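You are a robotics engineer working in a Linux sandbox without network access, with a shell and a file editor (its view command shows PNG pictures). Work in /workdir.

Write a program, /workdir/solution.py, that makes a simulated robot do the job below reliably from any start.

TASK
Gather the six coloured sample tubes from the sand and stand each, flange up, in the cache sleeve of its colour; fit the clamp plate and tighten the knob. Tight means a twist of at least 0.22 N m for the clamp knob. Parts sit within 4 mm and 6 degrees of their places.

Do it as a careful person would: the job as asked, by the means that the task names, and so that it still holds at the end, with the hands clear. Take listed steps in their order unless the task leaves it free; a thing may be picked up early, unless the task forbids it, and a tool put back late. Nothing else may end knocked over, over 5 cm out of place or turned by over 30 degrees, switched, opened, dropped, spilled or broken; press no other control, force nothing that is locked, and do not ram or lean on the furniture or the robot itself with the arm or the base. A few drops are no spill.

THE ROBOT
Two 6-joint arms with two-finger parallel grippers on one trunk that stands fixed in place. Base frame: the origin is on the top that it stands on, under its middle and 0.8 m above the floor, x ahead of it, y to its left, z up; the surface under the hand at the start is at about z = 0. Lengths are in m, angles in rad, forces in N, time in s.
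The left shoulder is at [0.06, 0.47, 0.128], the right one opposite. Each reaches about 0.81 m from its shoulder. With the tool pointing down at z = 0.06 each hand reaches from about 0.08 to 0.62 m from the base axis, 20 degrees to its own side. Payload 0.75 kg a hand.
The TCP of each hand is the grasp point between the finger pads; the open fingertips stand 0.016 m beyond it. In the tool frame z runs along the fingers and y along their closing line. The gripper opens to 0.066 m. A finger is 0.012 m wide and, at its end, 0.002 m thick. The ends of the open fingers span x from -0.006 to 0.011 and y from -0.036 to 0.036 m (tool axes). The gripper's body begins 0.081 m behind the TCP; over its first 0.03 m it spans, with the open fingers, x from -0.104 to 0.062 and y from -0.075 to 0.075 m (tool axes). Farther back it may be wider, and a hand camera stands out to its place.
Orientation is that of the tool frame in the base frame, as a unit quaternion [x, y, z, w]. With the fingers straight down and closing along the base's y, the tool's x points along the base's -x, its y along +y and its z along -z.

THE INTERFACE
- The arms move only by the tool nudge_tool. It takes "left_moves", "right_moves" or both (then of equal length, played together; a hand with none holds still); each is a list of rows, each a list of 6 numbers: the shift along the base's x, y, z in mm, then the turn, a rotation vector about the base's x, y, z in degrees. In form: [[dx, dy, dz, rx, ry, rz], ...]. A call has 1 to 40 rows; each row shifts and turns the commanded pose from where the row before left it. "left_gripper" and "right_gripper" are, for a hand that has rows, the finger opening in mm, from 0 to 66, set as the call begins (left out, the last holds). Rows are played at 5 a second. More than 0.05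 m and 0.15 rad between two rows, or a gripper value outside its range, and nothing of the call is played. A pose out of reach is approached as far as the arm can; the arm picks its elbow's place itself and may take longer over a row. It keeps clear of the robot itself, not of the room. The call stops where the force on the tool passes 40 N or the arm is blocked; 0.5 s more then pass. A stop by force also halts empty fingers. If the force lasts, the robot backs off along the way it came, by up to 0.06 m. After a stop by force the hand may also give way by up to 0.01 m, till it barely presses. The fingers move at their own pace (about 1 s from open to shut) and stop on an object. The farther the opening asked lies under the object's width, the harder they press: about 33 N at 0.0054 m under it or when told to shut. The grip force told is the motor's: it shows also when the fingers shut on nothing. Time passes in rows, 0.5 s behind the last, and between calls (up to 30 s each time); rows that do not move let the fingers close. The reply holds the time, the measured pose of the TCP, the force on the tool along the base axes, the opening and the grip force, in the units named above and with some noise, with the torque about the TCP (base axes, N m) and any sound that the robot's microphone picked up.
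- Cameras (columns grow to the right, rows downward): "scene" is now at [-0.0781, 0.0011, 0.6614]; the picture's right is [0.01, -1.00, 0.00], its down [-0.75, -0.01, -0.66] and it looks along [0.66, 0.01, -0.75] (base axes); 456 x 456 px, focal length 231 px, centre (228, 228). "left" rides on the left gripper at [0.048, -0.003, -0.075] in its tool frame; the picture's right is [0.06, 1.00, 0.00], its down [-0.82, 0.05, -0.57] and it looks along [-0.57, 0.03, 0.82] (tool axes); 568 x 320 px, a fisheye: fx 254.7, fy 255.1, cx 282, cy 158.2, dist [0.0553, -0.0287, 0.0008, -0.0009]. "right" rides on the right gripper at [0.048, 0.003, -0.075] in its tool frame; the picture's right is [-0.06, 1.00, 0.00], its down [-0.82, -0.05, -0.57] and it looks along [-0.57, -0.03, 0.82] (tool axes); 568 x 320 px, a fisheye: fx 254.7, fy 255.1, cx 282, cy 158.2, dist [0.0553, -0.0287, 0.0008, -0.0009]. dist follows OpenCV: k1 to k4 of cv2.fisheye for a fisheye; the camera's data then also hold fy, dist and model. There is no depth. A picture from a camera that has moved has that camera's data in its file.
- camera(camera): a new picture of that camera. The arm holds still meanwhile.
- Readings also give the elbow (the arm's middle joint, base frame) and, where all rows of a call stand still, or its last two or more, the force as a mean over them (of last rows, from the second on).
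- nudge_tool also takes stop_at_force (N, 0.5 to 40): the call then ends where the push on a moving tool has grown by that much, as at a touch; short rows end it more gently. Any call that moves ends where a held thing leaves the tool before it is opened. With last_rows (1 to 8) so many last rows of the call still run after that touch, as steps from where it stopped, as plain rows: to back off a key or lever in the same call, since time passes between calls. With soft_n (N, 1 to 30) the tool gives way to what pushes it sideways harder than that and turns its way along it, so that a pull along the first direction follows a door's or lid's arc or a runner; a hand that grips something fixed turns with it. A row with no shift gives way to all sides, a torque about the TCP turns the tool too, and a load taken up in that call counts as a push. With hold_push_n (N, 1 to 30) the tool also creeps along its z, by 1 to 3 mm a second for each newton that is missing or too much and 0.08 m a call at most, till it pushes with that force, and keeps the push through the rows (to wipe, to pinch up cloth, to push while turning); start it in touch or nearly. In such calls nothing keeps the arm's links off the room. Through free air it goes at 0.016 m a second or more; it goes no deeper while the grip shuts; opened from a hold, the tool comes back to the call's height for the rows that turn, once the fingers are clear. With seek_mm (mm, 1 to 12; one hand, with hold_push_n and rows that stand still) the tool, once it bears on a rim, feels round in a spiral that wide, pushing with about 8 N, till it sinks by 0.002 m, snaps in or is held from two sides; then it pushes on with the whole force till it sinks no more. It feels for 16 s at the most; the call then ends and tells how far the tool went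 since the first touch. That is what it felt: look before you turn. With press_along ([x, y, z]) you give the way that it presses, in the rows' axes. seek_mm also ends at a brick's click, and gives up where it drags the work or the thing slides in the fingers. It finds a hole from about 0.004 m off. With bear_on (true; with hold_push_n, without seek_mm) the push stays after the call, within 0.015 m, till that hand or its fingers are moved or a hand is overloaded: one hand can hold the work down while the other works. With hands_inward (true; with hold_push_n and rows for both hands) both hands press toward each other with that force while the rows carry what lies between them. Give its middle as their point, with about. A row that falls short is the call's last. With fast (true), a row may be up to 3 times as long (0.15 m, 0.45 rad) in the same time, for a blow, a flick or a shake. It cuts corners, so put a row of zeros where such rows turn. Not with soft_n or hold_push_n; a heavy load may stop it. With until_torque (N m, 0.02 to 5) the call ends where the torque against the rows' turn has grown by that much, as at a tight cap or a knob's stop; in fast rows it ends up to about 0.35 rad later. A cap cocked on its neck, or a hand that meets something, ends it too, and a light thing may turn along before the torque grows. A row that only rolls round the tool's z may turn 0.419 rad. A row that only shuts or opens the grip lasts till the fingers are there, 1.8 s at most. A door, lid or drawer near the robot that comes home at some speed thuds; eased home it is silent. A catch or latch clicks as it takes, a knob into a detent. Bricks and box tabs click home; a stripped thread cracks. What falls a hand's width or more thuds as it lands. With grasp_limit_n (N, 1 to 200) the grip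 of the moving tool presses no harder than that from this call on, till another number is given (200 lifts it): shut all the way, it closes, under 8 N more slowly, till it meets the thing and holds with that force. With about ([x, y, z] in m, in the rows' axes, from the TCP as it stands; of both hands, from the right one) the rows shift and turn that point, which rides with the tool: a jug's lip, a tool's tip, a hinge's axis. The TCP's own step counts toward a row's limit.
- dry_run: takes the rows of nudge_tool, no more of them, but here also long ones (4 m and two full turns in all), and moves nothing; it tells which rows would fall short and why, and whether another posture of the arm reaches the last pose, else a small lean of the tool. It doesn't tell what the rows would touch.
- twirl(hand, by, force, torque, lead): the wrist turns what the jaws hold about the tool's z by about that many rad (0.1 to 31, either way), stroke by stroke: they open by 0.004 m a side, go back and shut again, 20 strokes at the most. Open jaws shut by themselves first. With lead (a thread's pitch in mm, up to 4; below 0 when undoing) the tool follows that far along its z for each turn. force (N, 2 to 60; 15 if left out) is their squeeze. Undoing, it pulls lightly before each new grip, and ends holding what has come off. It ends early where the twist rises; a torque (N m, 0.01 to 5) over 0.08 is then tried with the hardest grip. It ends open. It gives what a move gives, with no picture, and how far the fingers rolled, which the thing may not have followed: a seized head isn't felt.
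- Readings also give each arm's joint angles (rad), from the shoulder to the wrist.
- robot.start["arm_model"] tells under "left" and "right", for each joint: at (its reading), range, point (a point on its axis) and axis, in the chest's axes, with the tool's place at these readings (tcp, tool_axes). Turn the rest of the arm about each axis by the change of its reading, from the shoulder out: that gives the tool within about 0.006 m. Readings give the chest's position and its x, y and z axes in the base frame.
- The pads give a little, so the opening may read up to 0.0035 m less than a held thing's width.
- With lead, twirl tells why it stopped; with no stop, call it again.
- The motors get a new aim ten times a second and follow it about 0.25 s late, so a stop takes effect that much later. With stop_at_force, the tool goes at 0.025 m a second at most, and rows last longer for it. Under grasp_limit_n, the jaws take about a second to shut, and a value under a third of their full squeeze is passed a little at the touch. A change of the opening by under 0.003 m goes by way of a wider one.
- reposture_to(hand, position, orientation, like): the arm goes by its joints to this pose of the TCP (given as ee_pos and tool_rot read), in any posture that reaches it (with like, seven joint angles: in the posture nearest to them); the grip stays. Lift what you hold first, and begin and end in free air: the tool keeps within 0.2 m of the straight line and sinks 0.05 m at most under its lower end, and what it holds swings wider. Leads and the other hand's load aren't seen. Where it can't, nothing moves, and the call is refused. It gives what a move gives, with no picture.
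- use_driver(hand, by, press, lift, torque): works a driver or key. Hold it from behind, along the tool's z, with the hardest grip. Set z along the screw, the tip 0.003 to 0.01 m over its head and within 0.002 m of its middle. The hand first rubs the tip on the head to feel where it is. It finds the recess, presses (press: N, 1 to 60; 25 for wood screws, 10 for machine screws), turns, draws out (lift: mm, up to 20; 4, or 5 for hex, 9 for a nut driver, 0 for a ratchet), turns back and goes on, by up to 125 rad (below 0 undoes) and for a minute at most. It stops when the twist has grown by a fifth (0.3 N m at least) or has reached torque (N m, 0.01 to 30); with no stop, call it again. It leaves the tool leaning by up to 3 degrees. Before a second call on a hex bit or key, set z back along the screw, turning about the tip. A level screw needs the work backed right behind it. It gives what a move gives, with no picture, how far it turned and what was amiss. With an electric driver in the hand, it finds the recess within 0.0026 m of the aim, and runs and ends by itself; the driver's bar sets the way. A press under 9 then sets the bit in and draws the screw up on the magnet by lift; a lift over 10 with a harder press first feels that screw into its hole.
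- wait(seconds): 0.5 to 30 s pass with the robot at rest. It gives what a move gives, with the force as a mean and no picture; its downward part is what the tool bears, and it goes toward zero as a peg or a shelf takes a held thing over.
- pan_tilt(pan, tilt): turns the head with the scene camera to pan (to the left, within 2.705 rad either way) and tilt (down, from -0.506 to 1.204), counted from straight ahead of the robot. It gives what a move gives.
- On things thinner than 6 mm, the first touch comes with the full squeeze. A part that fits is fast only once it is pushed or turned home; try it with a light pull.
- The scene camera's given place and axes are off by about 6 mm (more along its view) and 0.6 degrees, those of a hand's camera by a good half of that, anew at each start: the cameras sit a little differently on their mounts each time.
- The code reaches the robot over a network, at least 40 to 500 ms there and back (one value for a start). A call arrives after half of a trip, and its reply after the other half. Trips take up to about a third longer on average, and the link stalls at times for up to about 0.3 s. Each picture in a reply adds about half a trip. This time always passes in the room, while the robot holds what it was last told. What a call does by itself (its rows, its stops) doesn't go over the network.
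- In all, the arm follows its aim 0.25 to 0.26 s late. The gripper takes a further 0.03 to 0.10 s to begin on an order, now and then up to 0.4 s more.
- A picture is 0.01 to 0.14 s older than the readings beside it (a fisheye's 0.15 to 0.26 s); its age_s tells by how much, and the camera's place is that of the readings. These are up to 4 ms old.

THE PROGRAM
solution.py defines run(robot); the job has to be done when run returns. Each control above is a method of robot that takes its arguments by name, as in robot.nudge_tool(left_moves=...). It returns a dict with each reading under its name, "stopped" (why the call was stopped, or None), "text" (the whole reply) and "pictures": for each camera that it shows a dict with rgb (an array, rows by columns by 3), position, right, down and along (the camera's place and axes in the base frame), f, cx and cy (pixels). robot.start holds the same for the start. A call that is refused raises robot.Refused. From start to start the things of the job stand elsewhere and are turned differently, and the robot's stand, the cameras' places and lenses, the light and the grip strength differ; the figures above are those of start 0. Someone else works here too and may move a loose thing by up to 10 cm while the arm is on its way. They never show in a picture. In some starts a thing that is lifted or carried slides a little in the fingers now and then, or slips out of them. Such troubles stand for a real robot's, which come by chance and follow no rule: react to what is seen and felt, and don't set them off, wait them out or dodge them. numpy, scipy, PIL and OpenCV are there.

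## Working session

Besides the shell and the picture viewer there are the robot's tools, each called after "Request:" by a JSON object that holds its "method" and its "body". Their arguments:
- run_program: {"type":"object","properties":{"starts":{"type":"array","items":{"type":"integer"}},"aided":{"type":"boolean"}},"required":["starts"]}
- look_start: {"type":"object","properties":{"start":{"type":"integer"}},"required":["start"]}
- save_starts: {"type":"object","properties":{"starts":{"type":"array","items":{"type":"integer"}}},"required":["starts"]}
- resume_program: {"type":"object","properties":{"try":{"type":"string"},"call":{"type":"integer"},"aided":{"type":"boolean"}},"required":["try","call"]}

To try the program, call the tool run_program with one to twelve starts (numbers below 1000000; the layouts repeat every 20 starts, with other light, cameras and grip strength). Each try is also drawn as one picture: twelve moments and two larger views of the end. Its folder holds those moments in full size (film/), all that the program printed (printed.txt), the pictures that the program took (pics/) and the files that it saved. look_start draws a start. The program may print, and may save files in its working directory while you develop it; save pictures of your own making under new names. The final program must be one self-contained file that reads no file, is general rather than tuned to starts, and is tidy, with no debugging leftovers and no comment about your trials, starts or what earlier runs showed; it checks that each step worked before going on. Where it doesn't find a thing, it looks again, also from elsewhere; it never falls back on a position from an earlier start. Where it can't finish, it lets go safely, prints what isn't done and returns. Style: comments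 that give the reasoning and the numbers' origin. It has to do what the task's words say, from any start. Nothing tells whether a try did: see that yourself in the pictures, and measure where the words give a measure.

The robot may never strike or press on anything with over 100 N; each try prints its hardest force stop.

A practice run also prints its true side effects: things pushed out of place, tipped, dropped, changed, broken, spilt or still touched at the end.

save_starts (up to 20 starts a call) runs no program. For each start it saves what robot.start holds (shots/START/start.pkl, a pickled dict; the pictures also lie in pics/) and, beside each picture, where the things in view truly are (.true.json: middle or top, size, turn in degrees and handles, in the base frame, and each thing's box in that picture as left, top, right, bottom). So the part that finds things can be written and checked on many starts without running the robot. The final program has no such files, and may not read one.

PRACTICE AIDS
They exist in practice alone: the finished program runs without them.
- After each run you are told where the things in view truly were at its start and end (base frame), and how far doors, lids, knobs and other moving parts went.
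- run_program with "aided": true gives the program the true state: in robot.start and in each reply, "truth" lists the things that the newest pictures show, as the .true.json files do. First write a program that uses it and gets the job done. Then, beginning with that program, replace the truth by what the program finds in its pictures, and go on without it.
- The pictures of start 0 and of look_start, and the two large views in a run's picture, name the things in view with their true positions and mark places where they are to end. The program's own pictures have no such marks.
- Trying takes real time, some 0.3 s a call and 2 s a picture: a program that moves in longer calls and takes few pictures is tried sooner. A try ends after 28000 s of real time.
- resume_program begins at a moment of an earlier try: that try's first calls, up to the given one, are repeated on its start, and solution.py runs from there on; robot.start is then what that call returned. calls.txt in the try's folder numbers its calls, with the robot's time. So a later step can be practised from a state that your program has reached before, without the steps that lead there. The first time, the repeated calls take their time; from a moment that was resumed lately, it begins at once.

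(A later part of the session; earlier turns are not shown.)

```bash
cd /workdir && cat src/d_arm.py src/e_cell.py
```

```text
# ---------------------------------------------------------------- moving an arm

OPEN = 66 * MM
# Half the width of each joint's dead band: the aim has to lead by this much before friction lets go.
PLAY = np.array([4, 9, 5.5, 4, 3, 5]) * 1e-3
# About how far hand and load move for each radian of a joint.
LEVER = np.array([0.55, 0.55, 0.45, 0.25, 0.3, 0.15])
# Points of the tool frame by which an error of the hand's pose is judged.
SPAN = 0.04 * np.array([[1, 0, 0], [-0.5, 0.87, 0], [-0.5, -0.87, 0]])


class Link:
    """The robot's calls, keeping the newest readings."""

    def __init__(self, robot):
        self.robot, self.reply = robot, robot.start

    def call(self, name, **arguments):
        try:
            reply = getattr(self.robot, name)(**arguments)
        except self.robot.Refused as refusal:
            raise Trouble(f"{name} was refused: {refusal}") from None
        if "left_joint angles" in reply:
            self.reply = reply
        return reply


def rows_between(A, B):
    """Rows of nudge_tool from one pose to the next, split to keep under its 0.05 m and 0.15 rad."""
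    move, rot = B[:3, 3] - A[:3, 3], rotvec(B[:3, :3] @ A[:3, :3].T)
    n = 1 + int(max(np.linalg.norm(move) / 0.048, np.linalg.norm(rot) / 0.145))
    return [(np.r_[move / MM, rot / DEG] / n).tolist()] * n


def line(hand, A, B):
    """Joint angles along the straight line between two tool poses, or None if it leaves the arm's range."""
    n = 2 + int(max(np.linalg.norm(B[:3, 3] - A[:3, 3]) / 0.015, np.linalg.norm(rotvec(B[:3, :3] @ A[:3, :3].T)) / 0.06))
    path = [solve(hand, between(A, B, part), 0.07) for part in np.linspace(0, 1, n)]
    return None if any(q is None for q in path) else path


class Arm:
    """One arm. Its angles and poses are true ones: the readings plus the calibrated zero errors."""

    def __init__(self, link, hand):
        self.link, self.hand = link, hand
        self.zero = np.zeros(6)
        picture = link.reply["pictures"][hand]
        self.lens = Lens(picture)
        self.mount = self.told_mount = inverse(self.tool) @ told_pose(picture)
        self.aim = None  # the pose that the robot is commanded to, while that is known
        self.sag = np.zeros(6)  # where the joints rest, less their aims, with friction left out
        self.load = self.grip = None  # name of what it holds, and that thing's pose in the tool frame

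    def reading(self, name):
        return np.asarray(self.link.reply[f"{self.hand}_{name}"], float)

    @property
    def q(self):
        return np.delete(self.reading("joint angles"), 2) + self.zero  # the third reading belongs to no joint

    @property
    def tool(self):
        return tool_at(self.hand, self.q)

    @property
    def width(self):
        return float(self.reading("grip_width"))

    def sync(self):
        """In free air: learn the commanded pose again, which a stop or a search leaves unknown."""
        if self.aim is None:
            q = self.q - self.zero - self.sag
            T = tool_at(self.hand, q)
            self.link.call("reposture_to", hand=self.hand, position=T[:3, 3].tolist(), like=np.insert(q, 2, 0).tolist(),
                           orientation=Rotation.from_matrix(T[:3, :3]).as_quat().tolist())
            self.aim = T

    def nudge(self, rows, opening=None):
        """Play rows; returns why they were stopped, or None."""
        options = {} if opening is None else {self.hand + "_gripper": float(opening / MM)}
        for first in range(0, len(rows), 40):
            reply = self.link.call("nudge_tool", **{self.hand + "_moves": rows[first:first + 40]}, **options)
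            if reply["stopped"]:
                self.aim = None
                return reply["stopped"]
        return None

    def jaws(self, opening):
        self.nudge([[0] * 6], opening)

    def follow(self, path, pace=1.0, free=True, press=0.0, opening=None):
        """Go through the joint angles of path, at 0.17 m/s times pace; returns why it was stopped, or None.

        Each joint's aim leads by its dead band. It ends in the band's middle, where the joint does not creep.
        Where the hand moved freely, the error that is left corrects the sag for the next move.
        The aim lies lower by press, which the soft joints turn into about 0.6 N for each mm.
        """
        if any(q is None for q in path):
            raise Trouble(f"the {self.hand} arm does not reach there")
        corners = [self.q, *path]
        dense = np.vstack([np.linspace(a, b, 1 + int(np.abs(b - a).max() / 0.03), endpoint=False)
                           for a, b in zip(corners, corners[1:])] + [path[-1]])
        poses = [tool_at(self.hand, q) for q in dense]
        steps = [max(np.linalg.norm(B[:3, 3] - A[:3, 3]) / 0.034, np.linalg.norm(rotvec(B[:3, :3] @ A[:3, :3].T)) / 0.12,
                     np.abs(b - a).max() / 0.2) for A, B, a, b in zip(poses, poses[1:], dense, dense[1:])]
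        length = np.r_[0, np.cumsum(steps)] / pace
        # The speed builds up and dies down over three rows, since the joints overshoot a sudden stop.
        n = int(length[-1] + min(3.99, 2 + 4 * length[-1]))
        time = np.r_[0, np.cumsum(np.minimum(np.minimum(np.arange(n) + 0.5, n - 0.5 - np.arange(n)), 3))]
        goals = np.array([np.interp(time / time[-1] * length[-1], length, joint) for joint in dense.T]).T
        rate = np.diff(goals, axis=0) / np.diff(time)[:, None] * time[-1]
        way = np.clip(rate / 0.0015, -1, 1)
        aims = goals[1:] + way * PLAY
        aims = [shift(z=-press) @ tool_at(self.hand, q - self.zero - self.sag)
                for q in (*aims, aims[-1], aims[-1], goals[-1])]
        known = self.aim is not None
        start = self.aim if known else tool_at(self.hand, self.q - self.zero)  # a stop sets the aim to the reading
        self.aim = aims[-1] if known else None
        stopped = self.nudge([row for A, B in zip([start] + aims, aims) for row in rows_between(A, B)], opening)
        if free and known and not stopped:
            error = np.clip(-self.correction(poses[-1], SPAN), -0.02, 0.02)
            self.sag = np.clip(self.sag + 0.7 * np.abs(way[-1]) * error, -0.06, 0.06)
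        return stopped

    def glide(self, T, pace=0.5, **options):
        """Go straight to a tool pose."""
        return self.follow(line(self.hand, self.tool, T) or [None], pace, **options)

    def miss(self, T, points=SPAN):
        """How far the worst of these points of the tool frame is from where the pose T has it."""
        return np.linalg.norm(apply(self.tool, points) - apply(T, points), axis=1).max()

    def correction(self, T, points):
        """Small joint steps that bring the points to their places; steps that hardly move them are left out."""
        now = apply(self.tool, points).ravel()
        J = np.array([apply(tool_at(self.hand, self.q + d), points).ravel() - now for d in 1e-6 * np.eye(6)]).T / 1e-6
        return np.linalg.solve(J.T @ J + 0.03 ** 2 * np.eye(6), J.T @ (apply(T, points).ravel() - now))

    def settle(self, T, within, points=SPAN, tries=5):
        """In free air: correct until these points of the tool frame are within so much of their places."""
        for _ in range(tries):
            if self.miss(T, points) < within or self.follow([self.q + self.correction(T, points)], 0.5):
                break
        return self.miss(T, points)


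# ---------------------------------------------------------------- what stands where, and the ways round it

MARGIN = 22 * MM  # kept clear on the way: friction and cut corners take the hand up to 10 mm off its path


class Cell:
    """The two arms with what is known of the things round them."""

    def __init__(self, robot):
        self.link = Link(robot)
        self.arms = [Arm(self.link, hand) for hand in SIDE]
        self.cache = None
        self.things = {}  # poses of the things that no hand holds
        self.lost = {}  # where the things that are lost were last
        self.done = set()  # the things that are in their places
        self.random = np.random.default_rng(0)

    def other(self, arm):
        return self.arms[1 - self.arms.index(arm)]

    def move_cache(self, T):
        """Take T as the cache's pose; what rests on it goes along."""
        change, self.cache = T @ inverse(self.cache), T
        for name, thing in self.things.items():
            if lowest(name, thing) > FLOOR - 5 * MM:
                self.things[name] = change @ thing

    def bodies(self, without=None):
        """Shapes and poses of all that is known, the cache first."""
        held = {arm.load: arm.tool @ arm.grip for arm in self.arms if arm.load}
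        return [(CACHE, self.cache)] + [(SHAPES[n], T) for n, T in {**self.things, **held}.items() if n != without]

    def obstacles(self, without=()):
        """Balls of the cache and of the things that no hand holds."""
        if self.cache is None:
            return np.zeros((0, 4))
        balls = [moved(self.cache, CACHE_BALLS)] + [moved(T, BALLS[n]) for n, T in self.things.items() if n not in without]
        # What was lost near the cache may lie on it or lean against it.
        if any(np.linalg.norm(T[:2, 3] - self.cache[:2, 3]) < 0.15 for T in self.lost.values()):
            balls.append(moved(self.cache, beads(0.06 * UP, 0.16 * UP, 0.13)))
        return np.vstack(balls)

    @staticmethod
    def balls_of(arm, q=None):
        q = arm.q if q is None else q
        load = [moved(tool_at(arm.hand, q) @ arm.grip, BALLS[arm.load])] if arm.load else []
        return np.vstack([arm_balls(arm.hand, q, arm.width)] + load)

    @staticmethod
    def room(hand, q, opening, balls, load=None, sand=1.0):
        """Least gap between an arm, with the balls of its load, and the obstacles, the bounds and the sand.

        The height over the sand counts sand times.
        """
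        T, elbow, wrist = forward(hand, q)
        near = balls[np.linalg.norm(balls[:, :3] - apply(T, -0.09 * UP), axis=1) - balls[:, 3] < 0.22]
        gaps, points = [gap(beads(wrist, elbow, 0.04), balls)], []
        for hull, place in gripper(T, opening):
            gaps.append((hull.distance(apply(inverse(place), near[:, :3])) - near[:, 3]).min(initial=0.08))
            points.append(np.c_[apply(place, hull.corners), np.zeros(len(hull.corners))])
        if load is not None:
            points.append(moved(T, load))
            gaps.append(gap(points[-1], balls))
        x, y, z, r = np.vstack(points).T
        # The head's mast stands behind the hands, and gear up to 0.25 m high beyond the shoulders.
        bounds = np.minimum(np.hypot(x, y) - 0.09, np.maximum(0.5 - np.abs(y), z - 0.25))
        return min(*gaps, sand * (z - r).min(), (bounds - r).min())

    def route(self, arm, goal, balls, opening):
        """Corners of a clear way in joint space (two random trees grown toward each other), or None."""
        load = moved(arm.grip, BALLS[arm.load]) if arm.load else None
        ends = np.array([arm.q, goal])
        # Twice the margin over the sand passes over pebbles and over a tube that is not known of.
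        room_at = functools.partial(self.room, arm.hand, opening=opening, balls=balls, load=load, sand=0.5)
        spare = np.array([room_at(q) for q in ends])

        def length(a, b):
            return np.linalg.norm((b - a) * LEVER, axis=-1)

        def reach(a, b):
            """The last clear point from a toward b. Close to tight ends, less than the margin has to do."""
            part, last = 0.0, a
            while True:
                q = a + min(part, 1) * (b - a)
                need = min(MARGIN, (spare - 3 * MM + 0.12 * length(ends, q)).min())
                room = room_at(q)
                if room < need:
                    return last
                if part >= 1:
                    return b
                part, last = part + max(8 * MM, 0.7 * (room - need)) / (length(a, b) + 1e-9), q

        def grow(tree, target):
            near = min(tree, key=lambda branch: length(branch[-1], target))
            tree.append(near + [reach(near[-1], target)])
            return tree[-1][-1]

        trees, target = ([[ends[0]]], [[goal]]), goal
        for round_ in range(300):
            one, two = trees[::1 if round_ % 2 == 0 else -1]
            tip = grow(one, target)
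            if grow(two, tip) is tip:
                break
            scatter = self.random.normal(size=6) * (0.03 + 0.002 * round_) / LEVER
            target = np.clip(ends[0] + self.random.random() * (goal - ends[0]) + scatter, LOW, HIGH)
        else:
            return None
        path = trees[0][-1] + trees[1][-1][-2::-1]
        for _ in range(30):  # cut corners between random points of the way
            if len(path) > 2:
                i, j = sorted(self.random.choice(len(path) - 1, 2, replace=False))
                a, b = (path[k] + self.random.choice([0, 1, self.random.random()]) * (path[k + 1] - path[k]) for k in (i, j))
                if reach(a, b) is b:
                    path = path[:i + 1] + [a, b] + path[j + 1:]
                    path = path[:1] + [q for p, q in zip(path, path[1:]) if length(p, q) > 1e-6]
        return path[1:] or [goal]

    def travel(self, arm, goal, opening=None, later=()):
        """Take an arm through free air to the angles goal. The other arm makes way, also for the angles later."""
        if goal is None:
            raise Trouble(f"the {arm.hand} arm does not reach there")
        other, width = self.other(arm), max(arm.width, opening or 0)
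        arm.sync()
        if not other.load and any(gap(self.balls_of(arm, q), self.balls_of(other)) < 0.03 for q in (goal, *later)):
            self.park(other)
        for last in (False, True):
            # The robot keeps its arms apart by a margin of its own, which must not cut a move short.
            path = self.route(arm, goal, np.vstack([self.obstacles(), self.balls_of(other) + (0, 0, 0, 0.01)]), width)
            if path is not None:
                break
            if last or other.load:
                raise Trouble(f"no clear way for the {arm.hand} arm")
            self.park(other)
        stopped = arm.follow(path, 0.8 if arm.load else 1.0, opening=opening)
        if stopped or np.abs((arm.q - goal) * LEVER).max() > 0.03:
            arm.aim = None
            raise Trouble(f"the {arm.hand} arm did not get there: {stopped}")

    def park(self, arm):
        """Rest the hand high on its own side, out of the other's way and of the head camera's view."""
        side = SIDE[arm.hand]
        goal = solve(arm.hand, aimed(-side * 40 * DEG, 90 * DEG, (0.25, side * 0.33, 0.3)))
        if np.abs(arm.q - goal).max() > 0.1:
            arm.sync()
            path = self.route(arm, goal, np.vstack([self.obstacles(), self.balls_of(self.other(arm))]), arm.width)
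            if path is None or arm.follow(path):
                raise Trouble(f"the {arm.hand} arm cannot get clear")
```

```bash
cd /workdir && cat src/f_sight.py src/g_hands.py
```

```text
# ---------------------------------------------------------------- looking

# Shares of an outline that find their edge. A shape in the wrong place or the wrong way round gets under half,
# so GOOD tells a thing apart and SURE ends the search. FAIR does for a thing that is known to be about there
# and may lie in the hand's shadow.
FAIR, GOOD, SURE = 0.35, 0.52, 0.6
# Standard deviations of the calibration's unknowns, after the task's figures: the joints' zero errors
# (the roll has most of the 2 to 6 degrees), the camera's mount (3 mm, 0.35 degrees), the cache's pose.
ARM_SPREAD = np.r_[np.array([1, 1, 1, 1.5, 1.5, 6]) * DEG, [3 * MM] * 3, [0.35 * DEG] * 3]
CACHE_SPREAD = np.array([0.03, 0.03, 0.5 * MM, 0.1 * DEG, 0.1 * DEG, 0.1])
# The same for fitting a pose: of the cache on its feet, of a thing at rest on a known level, and in any attitude.
STANDING = [0.01, 0.01, 1e-5, 1e-5, 1e-5, 0.1]
RESTING = [0.01, 0.01, 1 * MM, 0.01, 0.01, 0.08]
LEANING = [0.01, 0.01, 0.01, 0.15, 0.15, 0.15]
CACHE_MARKS = np.array([at + z * UP for at in SLEEVES.values() for z in (0.04, 0.14, 0.14)] + [0.22 * UP])


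class Sight(Cell):
    def __init__(self, robot):
        super().__init__(robot)
        self.head = told_pose(self.link.reply["pictures"]["scene"])
        self.sightings = []  # per picture of the cache: arm, its readings, the camera in the cache's frame, weight
        self.eyes = collections.defaultdict(list)  # the places from which each thing has been looked for

    def pieces(self, arm, q, opening):
        """What may stand in the view of an arm's camera: its own fingers and the other gripper."""
        other = self.other(arm)
        return gripper(tool_at(arm.hand, q), opening)[:2] + gripper(other.tool, other.width)

    def picture(self, arm):
        data = self.link.call("camera", camera=arm.hand)["pictures"][arm.hand]
        return Picture(data, arm.tool @ arm.mount, self.pieces(arm, arm.q, arm.width))

    def overview(self):
        """The head camera's picture, with the empty hands out of the way."""
        for arm in self.arms:
            if not arm.load:
                self.park(arm)
        data = self.link.call("camera", camera="scene")["pictures"]["scene"]
        return Picture(data, self.head, [p for arm in self.arms for p in gripper(arm.tool, arm.width)])

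    def vantages(self, arm, points, balls, clear, ranges, pitches, rolls=(0,), bodies=()):
        """Postures that aim the camera at the points: (share of them seen, angles, camera pose)."""
        middle, found = points.mean(0), []
        bearing = math.atan2(*(middle - shoulder(arm.hand))[1::-1])
        # The fingers leave free the picture's middle and, more widely, the part beyond their tips.
        for far, pitch, swing, roll, rise in itertools.product(ranges, pitches, range(-60, 61, 15), rolls, (0, 20)):
            T = aimed(bearing + swing * DEG, pitch * DEG) @ spin(roll * DEG)
            camera = T @ arm.mount
            T[:3, 3] = middle - apply(camera, far * np.array([0, -math.sin(rise * DEG), math.cos(rise * DEG)]))
            q = solve(arm.hand, T, -0.05)
            if q is not None and self.room(arm.hand, q, OPEN, balls, sand=0.5) > clear:
                view = View(arm.lens, T @ arm.mount, self.pieces(arm, q, OPEN))
                found.append((view.sees(points, bodies).mean(), q, view.camera))
        return found

    def calibrate(self):
        """Find the cache, and the arms' errors from six different looks at it with each hand."""
        picture = self.overview()
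        guess = spot_cache(picture)
        if guess is None:
            raise Trouble("the cache is not in view")
        self.cache = fit_thing(picture, CACHE, guess, STANDING, reaches=(4, 3, 2)).bodies[0][1]
        for arm in self.arms:
            # Until they are found, keep high over all that may lie about, and 45 mm off the cache.
            options = [q for seen, q, _ in self.vantages(arm, apply(self.cache, CACHE_MARKS), self.obstacles(), 0.045,
                                                         (0.22, 0.3), (35, 55, 75, 95), (-50, 0, 50))
                       if seen > 0.85 and self.room(arm.hand, q, OPEN, np.zeros((0, 4))) > 0.079
                       and tool_at(arm.hand, q)[2, 3] > 0.15]
            taken = []
            while len(taken) < 6:
                if not options:
                    raise Trouble(f"the {arm.hand} camera does not find the cache")
                novelty = [min(np.linalg.norm(q - p) for p in taken or [arm.q]) for q in options]
                q = options.pop(np.argmax(novelty) if taken else np.argmin(novelty))
                self.travel(arm, q, OPEN)
                if self.sight_cache(arm, self.picture(arm), first=not taken):
                    taken.append(q)
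            self.park(arm)
        self.head = fit_camera(picture, self.head, [(CACHE, self.cache)], (6 * MM, 0.6 * DEG), (6, 4, 3, 2)).camera

    def sight_cache(self, arm, picture, first=False):
        """Add a picture of the cache to the calibration; returns whether the cache was found in it."""
        bodies, camera, fits = self.bodies(), picture.camera, []
        for roll in (0, -7, 7) if first else (0,):
            picture.look_from(camera @ inverse(arm.mount) @ spin(roll * DEG) @ arm.mount)
            swing_onto(picture, bodies[:1])
            fits.append(fit_camera(picture, picture.camera, bodies, (0.015, 4 * DEG)))
        fit = max(fits, key=lambda f: f.share[0])
        fit = fit_camera(picture, fit.camera, bodies, (0.015, 4 * DEG), (4, 3))
        if fit.share[0] < GOOD or fit.found[0] < 100:
            return False
        # Constant errors describe an arm to about 0.5 mm and 0.1 degrees only.
        weight = np.linalg.cholesky(np.linalg.inv(fit.covariance + np.diag(np.repeat([0.5 * MM, 0.1 * DEG], 3) ** 2))).T
        self.sightings.append((arm, arm.q - arm.zero, inverse(self.cache) @ fit.camera, weight))
        level = shift(*self.cache[:2, 3]) @ spin(math.atan2(self.cache[1, 0], self.cache[0, 0]))
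        spread = np.r_[ARM_SPREAD, ARM_SPREAD, CACHE_SPREAD]

        def errors(x):
            own = dict(zip(self.arms, (x * spread)[:24].reshape(2, 12)))
            cache, rows = level @ small((x * spread)[24:]), [x]
            for a, angles, seen, w in self.sightings:
                off = inverse(cache @ seen) @ tool_at(a.hand, angles + own[a][:6]) @ a.told_mount @ small(own[a][6:])
                rows.append(w @ np.r_[off[:3, 3], rotvec(off[:3, :3])])
            return np.concatenate(rows)

        x = least_squares(errors, np.zeros(30), loss="soft_l1", f_scale=2.5).x * spread
        for a, own in zip(self.arms, x[:24].reshape(2, 12)):
            a.zero, a.mount = own[:6], a.told_mount @ small(own[6:])
        self.cache = level @ small(x[24:])
        return True

    def look_at(self, name, points, ranges, dip):
        """A picture of a thing's points from the free hand that sees them best, looking down by about dip, or None."""
        options = []
        for arm in self.arms:
            other = self.other(arm)
            balls = np.vstack([self.obstacles()] + ([self.balls_of(other) + (0, 0, 0, 0.01)] if other.load else []))
            for seen, q, camera in () if arm.load else self.vantages(arm, points, balls, 0.035, ranges, (50, 70, 90, 110),
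                                                                     (-60, 0, 60), self.bodies(name)[name == "cache":]):
                way = points.mean(0) - camera[:3, 3]
                # A look from where an earlier one was taken adds little.
                stale = sum(math.exp(-np.linalg.norm(camera[:3, 3] - eye) / 0.08) for eye in self.eyes[name])
                options.append((2 * seen - 2 * np.linalg.norm(way) - 0.5 * abs(unit(way)[2] + math.sin(dip)) - 0.5 * stale
                                - 0.15 * np.linalg.norm((q - arm.q) * LEVER), arm, q, camera))
        if not options:
            return None
        _, arm, q, camera = max(options, key=lambda o: o[0])
        self.eyes[name].append(camera[:3, 3])
        self.travel(arm, q, OPEN)
        return self.picture(arm)

    def follow_cache(self):
        """See whether the cache has been pushed, by the head camera and then from close by; returns how far."""
        def refit(picture, guesses, good_to, reaches):
            fit = max((fit_thing(picture, CACHE, T, STANDING, self.bodies()[1:], reaches) for T in guesses if T is not None),
                      key=lambda f: f.share[0])
            if fit.share[0] > GOOD and fit.found[0] > 40 and away(fit.bodies[0][1]) > good_to:
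                self.move_cache(fit.bodies[0][1])

        def away(T):
            return np.linalg.norm(apply(T, CACHE_MARKS) - apply(self.cache, CACHE_MARKS), axis=1).max()

        before, picture = self.cache, self.overview()
        refit(picture, [self.cache, spot_cache(picture)], 10 * MM, (4, 3, 2))
        picture = self.look_at("cache", apply(self.cache, CACHE_MARKS), (0.22, 0.3), 30 * DEG)
        if picture:
            refit(picture, [self.cache], 3 * MM, (10, 6, 3, 3))
        return away(before)

    def guesses(self, picture, name, count):
        """Rough poses at which a picture may show a thing at rest: on the sand, or a round one also on the cache."""
        others, guesses = self.bodies(name), []
        if name in COLOURS:
            return spot_tube(Plan(picture, 18 * MM, others), name, count)
        paint, radius, top = ("gold", 0.075, 4 * MM) if name == "plate" else ("dark", 0.02, 15 * MM)
        for level, within in ((0, 1), (FLOOR, 0.2), (PLACES["plate"][2] + 4 * MM, 0.09)):
            spots = [at[:2] for at in spot_disc(Plan(picture, level + top, others), paint, radius, 9)
                     if np.linalg.norm(at[:2] - self.cache[:2, 3]) < within]
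            guesses += [shift(z=level) @ resting(name, *at)[0] for at in spots[:count]]
        return guesses

    def find(self, picture, name, hint):
        """The best fit of a thing in a picture, tried first at the pose hint: its share and the pose."""
        others, shape = self.bodies(name), KNOB_FACES if name == "knob" else SHAPES[name]

        def fitted(guess, spread):
            if picture.sees(landmarks(name, guess), others).mean() < 0.3:
                return 0, guess
            fit = fit_thing(picture, shape, guess, spread, others, (14, 8, 4, 3) if name == "knob" else (8, 5, 3, 3))
            T = fit.bodies[0][1]
            # The plate's peg looks much like the knob, and of a tube in its sleeve little shows but grey.
            at_peg = name == "knob" and np.linalg.norm(apply(T, shape.middle) - apply(self.cache, PEG)) < 0.025
            sleeved = name in COLOURS and self.in_place(name, T) is not None
            if fit.found[0] < 30 - 15 * sleeved or lowest(name, T) < -5 * MM or at_peg:
                return 0, guess
            return fit.share[0] + 0.1 * sleeved - 0.05 * (spread is LEANING), T  # more freedom fits better anyway

        def best(guesses, spread):
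            return max((fitted(guess, spread) for guess in guesses), key=lambda f: f[0], default=(0, hint))

        def attitudes(T):
            """The knob looks alike whichever way it lies, so each way is tried."""
            ways = resting(name, *apply(T, shape.middle)[:2]) if name == "knob" else []
            return [T] + [shift(z=lowest(name, T)) @ way for way in ways]

        fits = [best(attitudes(hint) + [self.cache @ shift(*PLACES[name] + THREAD * UP * (name == "knob"))], RESTING)]
        if fits[0][0] < SURE:
            fits.append(best([way for T in self.guesses(picture, name, 2) for way in attitudes(T)], RESTING))
        if max(f[0] for f in fits) < SURE and name != "knob":
            fits.append(best(Cover(picture, shape, others).hunt(self.random, self.cache[:3, 3], 5), LEANING))
        return max(fits + [fitted(T, LEANING) for _, T in fits], key=lambda f: f[0])

    def hints(self, name, overview):
        """Places to look for a thing at: where it was last or is stowed, where the head camera suggests, all over."""
        if name in self.lost:
            yield self.lost[name]
        elif name in STOWED:
            yield self.cache @ STOWED[name]
        hints = self.guesses(overview or self.overview(), name, 3)[::2 if name in COLOURS else 1]
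        yield from [T for T in hints if abs(T[1, 3]) < 0.48][:4]
        yield self.cache @ shift(*PLACES[name])
        yield from (resting(name, x, y)[0] for y in (0.15, -0.15, 0.3, -0.3, 0) for x in (0.25, 0.42, 0.58))

    def locate(self, name, overview=None):
        """Find a thing in a close picture that is aimed at it."""
        for hint in self.hints(name, overview):
            for _ in range(3):
                middle = apply(hint, SHAPES[name].middle)
                # The small knob is looked at from close by. It, and what is high on the cache, show best from aside.
                picture = self.look_at(name, landmarks(name, hint), (0.16, 0.23, 0.32) if name == "knob" else (0.24, 0.3, 0.38),
                                       (40 if name == "knob" or middle[2] > 0.1 else 90) * DEG)
                share, hint = self.find(picture, name, hint) if picture else (0, hint)
                if share > GOOD and np.linalg.norm(apply(hint, SHAPES[name].middle) - middle) < 0.03:
                    return self.found(name, hint)
                if share < (FAIR + GOOD) / 2:
                    break
        raise Trouble(f"the {name} was not found")

    def in_place(self, name, T):
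        """The pose in its place that a thing seen at T has, or None. Beside its place it would be 25 mm off."""
        place = self.cache @ shift(*PLACES[name])
        place = place @ shift(z=np.clip(T[2, 3] - place[2, 3], 0, THREAD * (name == "knob")))
        return place if apart(name, T, place) < 8 * MM else None

    def found(self, name, T):
        self.lost.pop(name, None)
        place = self.in_place(name, T)
        self.things[name] = T if place is None else place
        if place is not None:
            self.done.add(name)

    def lose(self, name, T):
        """Forget a thing's pose; it is to be looked for near T."""
        self.things.pop(name, None)
        self.done.discard(name)
        self.lost[name] = T


# ---------------------------------------------------------------- taking, watching and letting go

BACK, LIFT = 60 * MM, 60 * MM  # the straight stretches before and after a grasp
WIDTHS = {**{c: 27 * MM for c in COLOURS}, "plate": 32 * MM, "knob": 40 * MM}  # across the part that is gripped


def in_jaws(grip):
    """The pose of a round thing in the tool frame, its x axis toward the fingertips."""
    return frame(grip[:3, 2], UP, grip[:3, 3])


def way_out(name, T):
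    """How a thing at T is lifted: straight up, but a tube that stands among the sleeves is drawn out of them."""
    steep = name in COLOURS and abs(T[2, 2]) > 0.7
    return shift(*(MOUTH * np.sign(T[2, 2]) * T[:3, 2] if steep else LIFT * UP))


class Hands(Sight):
    def merit(self, arm, poses, opening, balls):
        """1 and a little more for tool poses with 12 mm of room and 0.15 rad of range to spare, 0 for none."""
        angles = [solve(arm.hand, T) for T in poses]
        if any(q is None for q in angles):
            return 0.0
        # The sand's level is well known, so half of that room is enough over it.
        room = min(self.room(arm.hand, q, opening, balls, sand=2) for q in angles) / (12 * MM)
        spare = min(leeway(q) for q in angles) / 0.15
        return max(0.0, min(room, spare, 1) * (1 + 0.05 * min(room, 1.5) + 0.05 * min(spare, 3)))

    def grasp_merit(self, arm, name, T, hold, balls):
        """Merit of a grasp on a thing at T, best with the jaws closing level, and the opening to go there with."""
        tool = T @ hold
        poses, level = [tool, tool @ shift(z=-BACK), way_out(name, T) @ tool], 1 - 0.3 * abs(tool[2, 1])
        return max((share * level * self.merit(arm, poses, WIDTHS[name] + more, balls), WIDTHS[name] + more)
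                   for more, share in ((18 * MM, 1), (12 * MM, 0.8)))

    def around(self, name):
        """Obstacles to a grasp. The fingertips pass close over what the thing rests on, so that counts as lower."""
        balls = self.obstacles([name])
        balls[balls[:, 2] + balls[:, 3] < lowest(name, self.things[name]) + 4 * MM, 2] -= 8 * MM
        return balls

    def holds(self, arm, name):
        # The pads give by up to 3.5 mm, and a tube is 20 mm thick away from its collars.
        return -0.011 < arm.width - WIDTHS[name] < 0.004

    def aim_at(self, arm, name, hold):
        """Look again at a thing, which may have been moved: tool pose and opening for the grasp."""
        before = self.things[name]
        share, T = self.find(self.picture(arm), name, before)
        if share < FAIR or apart(name, T, before) > 15 * MM:
            if share > SURE:
                self.found(name, T)
            else:
                self.lose(name, T if share > FAIR else before)
            raise Trouble(f"the {name} is not where it was")
        self.things[name] = T = frame(T[:3, 2], before[:3, 0], T[:3, 3])
        merit, opening = self.grasp_merit(arm, name, T, hold, self.around(name))
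        if not merit:
            raise Trouble(f"no room to grasp the {name}")
        return T @ hold, opening

    def take(self, arm, name, hold):
        """Pick a thing up with the tool at the pose hold in its frame."""
        start = solve(arm.hand, self.things[name] @ hold @ shift(z=-BACK), 0.1)
        self.travel(arm, start, OPEN)
        try:
            for back in (0.035, 0):
                T, opening = self.aim_at(arm, name, hold)
                T = T @ shift(z=-back)
                if arm.glide(T, 0.3, opening=opening) or arm.settle(T, 2 * MM, tries=2) > 6 * MM:
                    self.lose(name, self.things[name])
                    raise Trouble(f"the hand was held up on its way to the {name}")
            arm.jaws(0)
            if not self.holds(arm, name):
                arm.jaws(opening)
                self.lose(name, self.things[name])
                raise Trouble(f"the jaws missed the {name}")
        except Trouble:
            arm.glide(tool_at(arm.hand, start), free=False)
            raise
        # Closing, the jaws bring the thing's axis into their middle plane.
        thing = self.things.pop(name)
        grip = inverse(arm.tool) @ thing
        grip[1, 2:] = 0
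        arm.load, arm.grip = name, in_jaws(grip)
        arm.glide(way_out(name, thing) @ T, 0.35)
        self.watch(arm, arm)

    def check_load(self, arm):
        if not self.holds(arm, arm.load):
            raise Trouble(f"the {arm.load} slipped out of the fingers")

    def station(self, arm, points, postures):
        """Bring the other hand's camera to watch points, clear of the postures that arm is going to take."""
        watcher, options = self.other(arm), []
        balls = np.vstack([self.obstacles()] + [self.balls_of(arm, q) + (0, 0, 0, 0.015) for q in (arm.q, *postures)])
        for seen, q, camera in self.vantages(watcher, points, balls, 0.025, (0.19, 0.24, 0.3), (25, 40, 55, 70)):
            way = points.mean(0) - camera[:3, 3]
            # A thing can slide only across the jaws' closing line, which shows best when looking along that line.
            score = 3 * seen + 0.7 * abs(unit(way) @ arm.tool[:3, 1]) - 3 * np.linalg.norm(way)
            options.append((score - 0.2 * np.linalg.norm((q - watcher.q) * LEVER), q, camera))
        if not options:
            raise Trouble("no place to watch from")
        options = sorted(options, key=lambda o: -o[0])[:25]
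        bodies = self.bodies(arm.load)
        best = max(options, key=lambda o: o[0] + 2 * View(watcher.lens, o[2], []).sees(points, bodies, 0.025).mean())
        self.travel(watcher, best[1], OPEN)

    def watch(self, arm, watcher):
        """Measure with watcher's camera how arm's load sits in the jaws; the other hand sees it against the cache."""
        self.check_load(arm)
        picture = self.picture(watcher)
        camera, tool, shape, others = picture.camera, arm.tool, SHAPES[arm.load], self.bodies(arm.load)
        # The calibrated arms are good to 1.5 mm and 0.3 degrees; in the jaws' plane the load is freer.
        count, doubt = (1, 0.01) if watcher is arm else (2, 1)
        spread = np.r_[[doubt * 1.5 * MM] * 3, [doubt * 0.3 * DEG] * 3, np.array([8, 1.5, 8]) * MM, np.array([0.7, 6, 0.7]) * DEG]

        def fitted(grip):
            return Fit(picture, lambda x: (camera @ small(x[:6]), [(shape, tool @ small(x[6:]) @ grip), *others]), spread, count)

        # It may have slid along its axis or swung about the pads, too far for the fit to find from the old grip.
        grips = np.array([pose(turn((0, swing * DEG, 0))) @ arm.grip @ shift(z=slide * MM)
                          for swing in sorted(range(-75, 76, 5), key=abs) for slide in (0, -7, 7, -15, 15, -25, 25)])
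        slid = grips[Cover(picture, shape, others)(tool @ grips).argmax()]
        fit = max(fitted(arm.grip), fitted(slid), key=lambda f: f.found[0])
        if min(fit.share[1:], default=1) < FAIR:
            raise Trouble("the cache is not where it was")
        seen = fit.share[0] > FAIR and fit.found[0] > 30
        if seen:
            arm.grip = in_jaws(inverse(tool) @ fit.bodies[0][1])
        return seen

    def release(self, arm, T):
        """Let go of the load, which then rests at T, and draw the hand off by the roomiest way."""
        name, arm.load = arm.load, None
        self.things[name] = T
        tool, balls = arm.tool, self.obstacles()
        back, options = -tool[:3, 2], [(-1, OPEN, [None])]
        openings = {min(arm.width + more, OPEN) for more in (0.02, 0.028, OPEN)}
        for opening, way in itertools.product(sorted(openings, reverse=True), (back, back * (1, 1, 0), UP)):
            path = line(arm.hand, tool, shift(*BACK * unit(way)) @ tool) if np.linalg.norm(way) > 0.3 else None
            if path:
                rooms = [min(self.room(arm.hand, q, opening, balls, sand=2), 0.02) for q in path]
                options.append((min(rooms) + 0.5 * np.mean(rooms) + 0.5 * rooms[-1], opening, path))
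        _, opening, path = max(options, key=lambda o: o[0])
        arm.jaws(opening)
        arm.follow(path, 0.4)

    def lay(self, arm, spot):
        """Lay the load down at spot; a look has to find it there."""
        name = arm.load
        self.travel(arm, solve(arm.hand, shift(z=LIFT) @ spot @ inverse(arm.grip), 0.1))
        self.watch(arm, arm)
        T = spot @ inverse(arm.grip)
        arm.glide(shift(z=0.02) @ T)
        arm.settle(shift(z=0.02) @ T, 2 * MM, tries=2)
        self.check_load(arm)
        arm.glide(shift(z=-1 * MM) @ T, 0.15, free=False)
        self.release(arm, spot)
        share, T = self.find(self.picture(arm), name, spot)
        if share > FAIR and apart(name, T, spot) < 15 * MM:
            self.things[name] = T
        else:
            self.lose(name, spot)
```

```bash
cd /workdir && cat src/h_plan.py src/i_tubes.py
```

```text
# ---------------------------------------------------------------- which hand, which hold, which order

def tube_hold(tilt, side, at=148 * MM):
    """Tool pose in a lying tube's frame, leaning toward the flange by tilt, with the camera on either side.

    At 148 mm from the tip the pads span both collars. The fingertips stay 9 mm over the sand, where they
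    pass over the crumbs, which are up to 8 mm high.
    """
    T = frame(heading(0, tilt), side * heading(0, tilt + 90 * DEG), at * UP) @ shift(x=-2.5 * MM)
    tips = apply(lying(0, 0, 0) @ T, [(-6 * MM, 0, 16 * MM), (11 * MM, 0, 16 * MM)])
    return T @ shift(z=(tips[:, 2].min() - 9 * MM) / math.cos(tilt))


def round_hold(pitch, side=1):
    """Tool pose in the frame of plate or knob, along its x axis and dipping by pitch; side 1 has the camera below.

    The pads' middle is on the axis, at the height that keeps the fingertips 6 mm over the underside or,
    when they come from below, 3.5 mm under the knob's top.
    """
    height = np.interp(pitch, (-45 * DEG, 35 * DEG), (9.5 * MM, 17.5 * MM))
    return frame(heading(0, pitch), side * heading(0, pitch + 90 * DEG), height * UP) @ shift(-2.5 * MM, 0, -9 * MM)


def sides(T):
    """A thing's pose, turned about its axis so that x points each way that the hand may come: from above if it lies."""
    if abs(T[2, 2]) < 0.1 and T[2, 3] < FLOOR:
        return [frame(T[:3, 2], -UP, T[:3, 3])]
    return [T @ spin(yaw) for yaw in YAWS]


# Holds with their worth. The more the tool leans, the less of the pads is on a tube. The arms cannot point
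# straight down over the post, so plate and knob are held from the side, where a dip of 40 degrees reaches best.
TUBE_HOLDS = [(worth, tube_hold(tilt * DEG, side))
              for worth, tilt in ((1, 0), (1, 12), (0.9, 24), (0.75, 36)) for side in (1, -1)]
ROUND_HOLDS = [(1 - abs(pitch - 40) / 100, round_hold(pitch * DEG)) for pitch in range(35, 61, 5)]
HOLDS = {**{c: TUBE_HOLDS for c in COLOURS}, "plate": ROUND_HOLDS, "knob": ROUND_HOLDS}
# More holds, which serve only to shift a thing or to turn it over.
SHIFTING = {**{c: [(0.7, tube_hold(0, side, 90 * MM)) for side in (1, -1)] for c in COLOURS},
            **{name: [(0.8, round_hold(pitch * DEG, side)) for pitch in pitches for side in (1, -1)]
               for name, pitches in (("plate", (60, 80)), ("knob", (-60, -45, 0, 60, 80)))}}
RELAY = 0.45  # laying a thing down to grasp it anew is worth as much as a cramped grasp
# The height at which each thing is brought over its place, 25 mm clear of the sleeve or the stud.
HOVER = {name: (MOUTH if name in COLOURS else STUD_TOP) + 25 * MM for name in SHAPES}


class Planner(Hands):
    def __init__(self, robot):
        super().__init__(robot)
        self.ways = {}
        self.beds = []  # the tubes' first poses
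        self.tried = collections.Counter()  # grasps per thing, arm and hold
        self.turns = collections.Counter()  # attempts per thing and number of things done

    def seat(self, name, z=None, yaw=0.0):
        """A thing's pose in its place, or at the height z in line with it."""
        return self.cache @ shift(*PLACES[name][:2], PLACES[name][2] if z is None else z) @ spin(yaw)

    def way_down(self, name, yaw, hold):
        """Tool poses at a thing's place, halfway up and hovering."""
        return [self.seat(name, z, yaw) @ hold for z in np.linspace(PLACES[name][2], HOVER[name], 3)]

    def place_merit(self, arm, name, yaw, hold, balls):
        # Nothing stands beside the post's top, and the holds keep the fingers over what is under it.
        return self.merit(arm, self.way_down(name, yaw, hold), WIDTHS[name] + 19 * MM, balls if name in COLOURS else balls[:0])

    def list_ways(self):
        """All ways to put each thing in its place, with their merit at the bare cache and beside each standing tube."""
        bare = moved(self.cache, CACHE_BALLS)
        heads = {c: moved(self.seat(c), TUBE_BALLS[TUBE_BALLS[:, 2] > MOUTH - FLOOR - 0.02]) for c in COLOURS}
        for name in SHAPES:
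            self.ways[name] = []
            for arm, (k, (worth, hold)), yaw in itertools.product(self.arms, enumerate(HOLDS[name]), YAWS):
                merit = worth * self.place_merit(arm, name, yaw, hold, bare)
                if merit:
                    beside = {c: self.place_merit(arm, name, yaw, hold, heads[c]) for c in COLOURS if name in COLOURS}
                    self.ways[name].append((arm, k, merit, beside))

    def open_ways(self, name, done):
        """Merit of the best way to a thing's place for each arm and hold, with the tubes done standing."""
        best = collections.defaultdict(float)
        for arm, k, merit, beside in self.ways[name]:
            best[arm, k] = max(best[arm, k], min([merit] + [beside[c] for c in done if c in beside]))
        return {key: merit for key, merit in best.items() if merit}

    def best_side(self, arm, name, T, hold, balls):
        """Merit of a hold on a thing at T from the best side, and the thing's pose turned to that side."""
        return max(((self.grasp_merit(arm, name, side, hold, balls)[0], side) for side in sides(T)), key=lambda o: o[0])

    def best_grasp(self, name, T, ways, balls):
        """Merit, arm, hold and side of the best grasp on a thing at T that also takes it to its place."""
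        options = []
        for (arm, k), way in ways.items():
            merit, side = self.best_side(arm, name, T, HOLDS[name][k][1], balls)
            options.append((min(merit, way) + 0.01 * merit * way, arm, k, side))
        # A hold that has been tried yields to one that is nearly as good.
        return max(options, key=lambda o: o[0] * 0.85 ** self.tried[name, o[1], o[2]], default=(0, None, None, None))

    def next_tube(self):
        """The first tube of the best order: a standing tube may bar a sleeve, and a lying one a grasp."""
        loose = frozenset(COLOURS) - self.done
        fixed = self.obstacles(loose)

        @functools.cache
        def grasp(colour, arm, k, other, lies):
            balls = fixed if other == colour else moved(self.things[other] if lies else self.seat(other), TUBE_BALLS)
            return self.best_side(arm, colour, self.things[colour], TUBE_HOLDS[k][1], balls)[0]

        @functools.cache
        def order(left):
            # Laying a tube down anew is easier the fewer others lie about.
            options, relay = [], RELAY * (1 - 0.05 * len(left))
            for colour in sorted(left):
                merit = max((min(way, max(relay * way, min(grasp(colour, *key, c, c in left) for c in loose)))
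                             for key, way in self.open_ways(colour, set(COLOURS) - left).items()), default=0)
                # A tube that keeps giving trouble lets another one go first.
                merit *= max(0.05, 0.5 ** max(self.turns[colour, len(COLOURS) - len(left)] - 1, 0))
                options.append((math.log(merit + 1e-3) + order(left - {colour})[0], colour))
            return max(options, default=(0, None))

        return order(loose)[1]

    def spots(self, name):
        """Lists of poses to lay a thing down in: where the tubes lay, as there are no crumbs there, else between."""
        beds = [(*apply(T, TUBE_LENGTH / 2 * UP)[:2], math.atan2(T[1, 2], T[0, 2])) for T in self.beds]
        if name in COLOURS:
            yield [lying(x, y, yaw + flip) for x, y, yaw in beds for flip in (0, math.pi)]
        else:
            yield [T for x, y, _ in beds for T in resting(name, x, y)]
        # The sand is known to reach as far as the tubes lay.
        edges = ConvexHull(np.vstack([moved(T, TUBE_BALLS)[:, :2] for T in self.beds])).equations
        grid = itertools.product(np.arange(0.1, 0.6, 0.05), np.arange(-0.4, 0.4, 0.05))
        yield [T for at in grid for T in resting(name, *at)
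               if (landmarks(name, T)[:, :2] @ edges[:, :2].T + edges[:, 2]).max() < 0]

    def lay_spot(self, name, holds):
        """Where to lay a thing so that it can be taken to its place from there: the spot and the entry of holds.

        holds lists the (merit, arm, tool pose in the thing's frame, ...) with which it may be laid down.
        """
        balls, ways, options = self.obstacles([name]), self.open_ways(name, self.done), [(0,)]
        ways = {key: way for key, way in ways.items() if way > 0.8 * max(ways.values())}
        for spots in self.spots(name):
            for spot in spots:
                free = gap(moved(spot, BALLS[name]), balls)
                onward = self.best_grasp(name, spot, ways, balls)[0] if free > 0.02 else 0
                for entry in holds if onward > 0.2 else ():
                    merit, side = self.best_side(entry[1], name, spot, entry[2], balls)
                    options.append((min(merit, onward, entry[0]) * (1 + 3 * min(free, 0.06)), side, entry))
            best = max(options, key=lambda o: o[0])
            if best[0] > RELAY * max(entry[0] for entry in holds):
                break
        if not best[0]:
            raise Trouble(f"no place to lay the {name} down")
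        return best[1:]

    def fetch(self, name):
        """Pick a thing up so that it can be put in its place, and return that arm.

        Where no grasp allows that, it is laid down where one does, and None is returned.
        """
        balls, T, ways = self.around(name), self.things[name], self.open_ways(name, self.done)
        merit, arm, k, side = self.best_grasp(name, T, ways, balls)
        self.turns[name, len(self.done)] += 1
        if merit < RELAY * max(ways.values(), default=1):
            holds = [(worth * grasp, a, hold, at) for a in self.arms for worth, hold in HOLDS[name] + SHIFTING[name]
                     for grasp, at in [self.best_side(a, name, T, hold, balls)] if grasp]
            holds = [entry for entry in holds if entry[0] > 1.2 * merit]
            if holds:
                spot, (_, arm, hold, self.things[name]) = self.lay_spot(name, holds)
                self.take(arm, name, hold)
                self.lay(arm, spot)
                return None
        if not merit:
            self.lose(name, T)
            raise Trouble(f"no hand can take the {name}")
        self.tried[name, arm, k] += 1
        self.things[name] = side
        self.take(arm, name, HOLDS[name][k][1])
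        return arm


# ---------------------------------------------------------------- the tubes

class Tubes(Planner):
    def best_yaw(self, arm):
        """From which side the load is best put in its place as it sits in the jaws now, turning the hand little."""
        balls, hold = self.obstacles(), inverse(arm.grip)
        options = [(self.place_merit(arm, arm.load, yaw, hold, balls), yaw) for yaw in np.arange(-180, 180, 5) * DEG]
        merit, yaw = max(options, key=lambda o: o[0] + 0.01 * (self.seat(arm.load, None, o[1]) @ hold)[:3, 1] @ arm.tool[:3, 1])
        if merit < 0.15:
            raise Trouble(f"the {arm.load} sits too badly in the jaws")
        return yaw

    def stand(self, arm):
        """Bring the tube in the jaws over its sleeve, and lower it into that under the other hand's camera."""
        colour, watcher = arm.load, self.other(arm)
        points = apply(self.seat(colour, MOUTH), np.outer(np.linspace(-0.03, 0.17, 9), UP))
        for _ in range(4):
            yaw = self.best_yaw(arm)
            postures = [solve(arm.hand, T) for T in self.way_down(colour, yaw, inverse(arm.grip))]
            self.travel(arm, postures[-1], later=postures)
            self.station(arm, points, postures)
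            if (self.watch(arm, watcher) and self.place_merit(arm, colour, yaw, inverse(arm.grip), self.obstacles()) > 0.15
                    and self.enter(arm, yaw)):
                break
        else:
            raise Trouble(f"the {colour} tube does not go into its sleeve")
        arm.glide(self.seat(colour, FLOOR - 1 * MM, yaw) @ inverse(arm.grip), 0.3, free=False)
        self.leave(arm, self.seat(colour), watcher)

    def enter(self, arm, yaw):
        """Lower the tip 25 mm into the sleeve, whose bore leaves 1.5 mm all round; returns whether it is seen there."""
        above, inside = (self.seat(arm.load, MOUTH + z, yaw) @ inverse(arm.grip) for z in (8 * MM, -25 * MM))
        arm.glide(above, 0.3)
        arm.settle(above, 1.5 * MM, apply(arm.grip, [(0, 0, 0), (0.02, 0, 0.08), (0, 0.02, 0.08)]))
        self.check_load(arm)
        arm.glide(inside, 0.15, free=False)
        self.watch(arm, self.other(arm))
        aside, height = self.in_line(arm)
        if height < MOUTH - 12 * MM and aside < 8 * MM:
            return True
        self.lift_clear(arm)
        return False

    def in_line(self, arm):
        """How far the load's lower end is beside the axis of its place, and how high."""
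        x, y, z = (inverse(self.seat(arm.load, 0)) @ arm.tool @ arm.grip)[:3, 3]
        return math.hypot(x, y), z

    def lift_clear(self, arm):
        """Draw the load up, if it may be in its sleeve or on the post."""
        aside, height = self.in_line(arm)
        if aside < 0.04 and height < HOVER[arm.load] - 5 * MM:
            arm.glide(shift(z=HOVER[arm.load] - height) @ arm.tool, 0.3, free=False)

    def leave(self, arm, T, watcher):
        """Let go of the load at T. It is done once watcher's camera sees it there, within the task's 4 mm."""
        name = arm.load
        self.release(arm, T)
        picture = self.picture(watcher)
        camera, others = picture.camera, self.bodies(name)
        fit = Fit(picture, lambda x: (camera @ small(x[:6]), [(SHAPES[name], T @ small(x[6:])), *others]),
                  np.r_[[1.5 * MM] * 3, [0.3 * DEG] * 3, 1 * MM, 1 * MM, 8 * MM, DEG, DEG, 1e-5], 2)
        if fit.share[0] < FAIR or fit.found[0] < 12 or abs(fit.x[8]) > 4 * MM:
            self.lose(name, T)
            raise Trouble(f"the {name} is not seen in its place")
        self.done.add(name)
```

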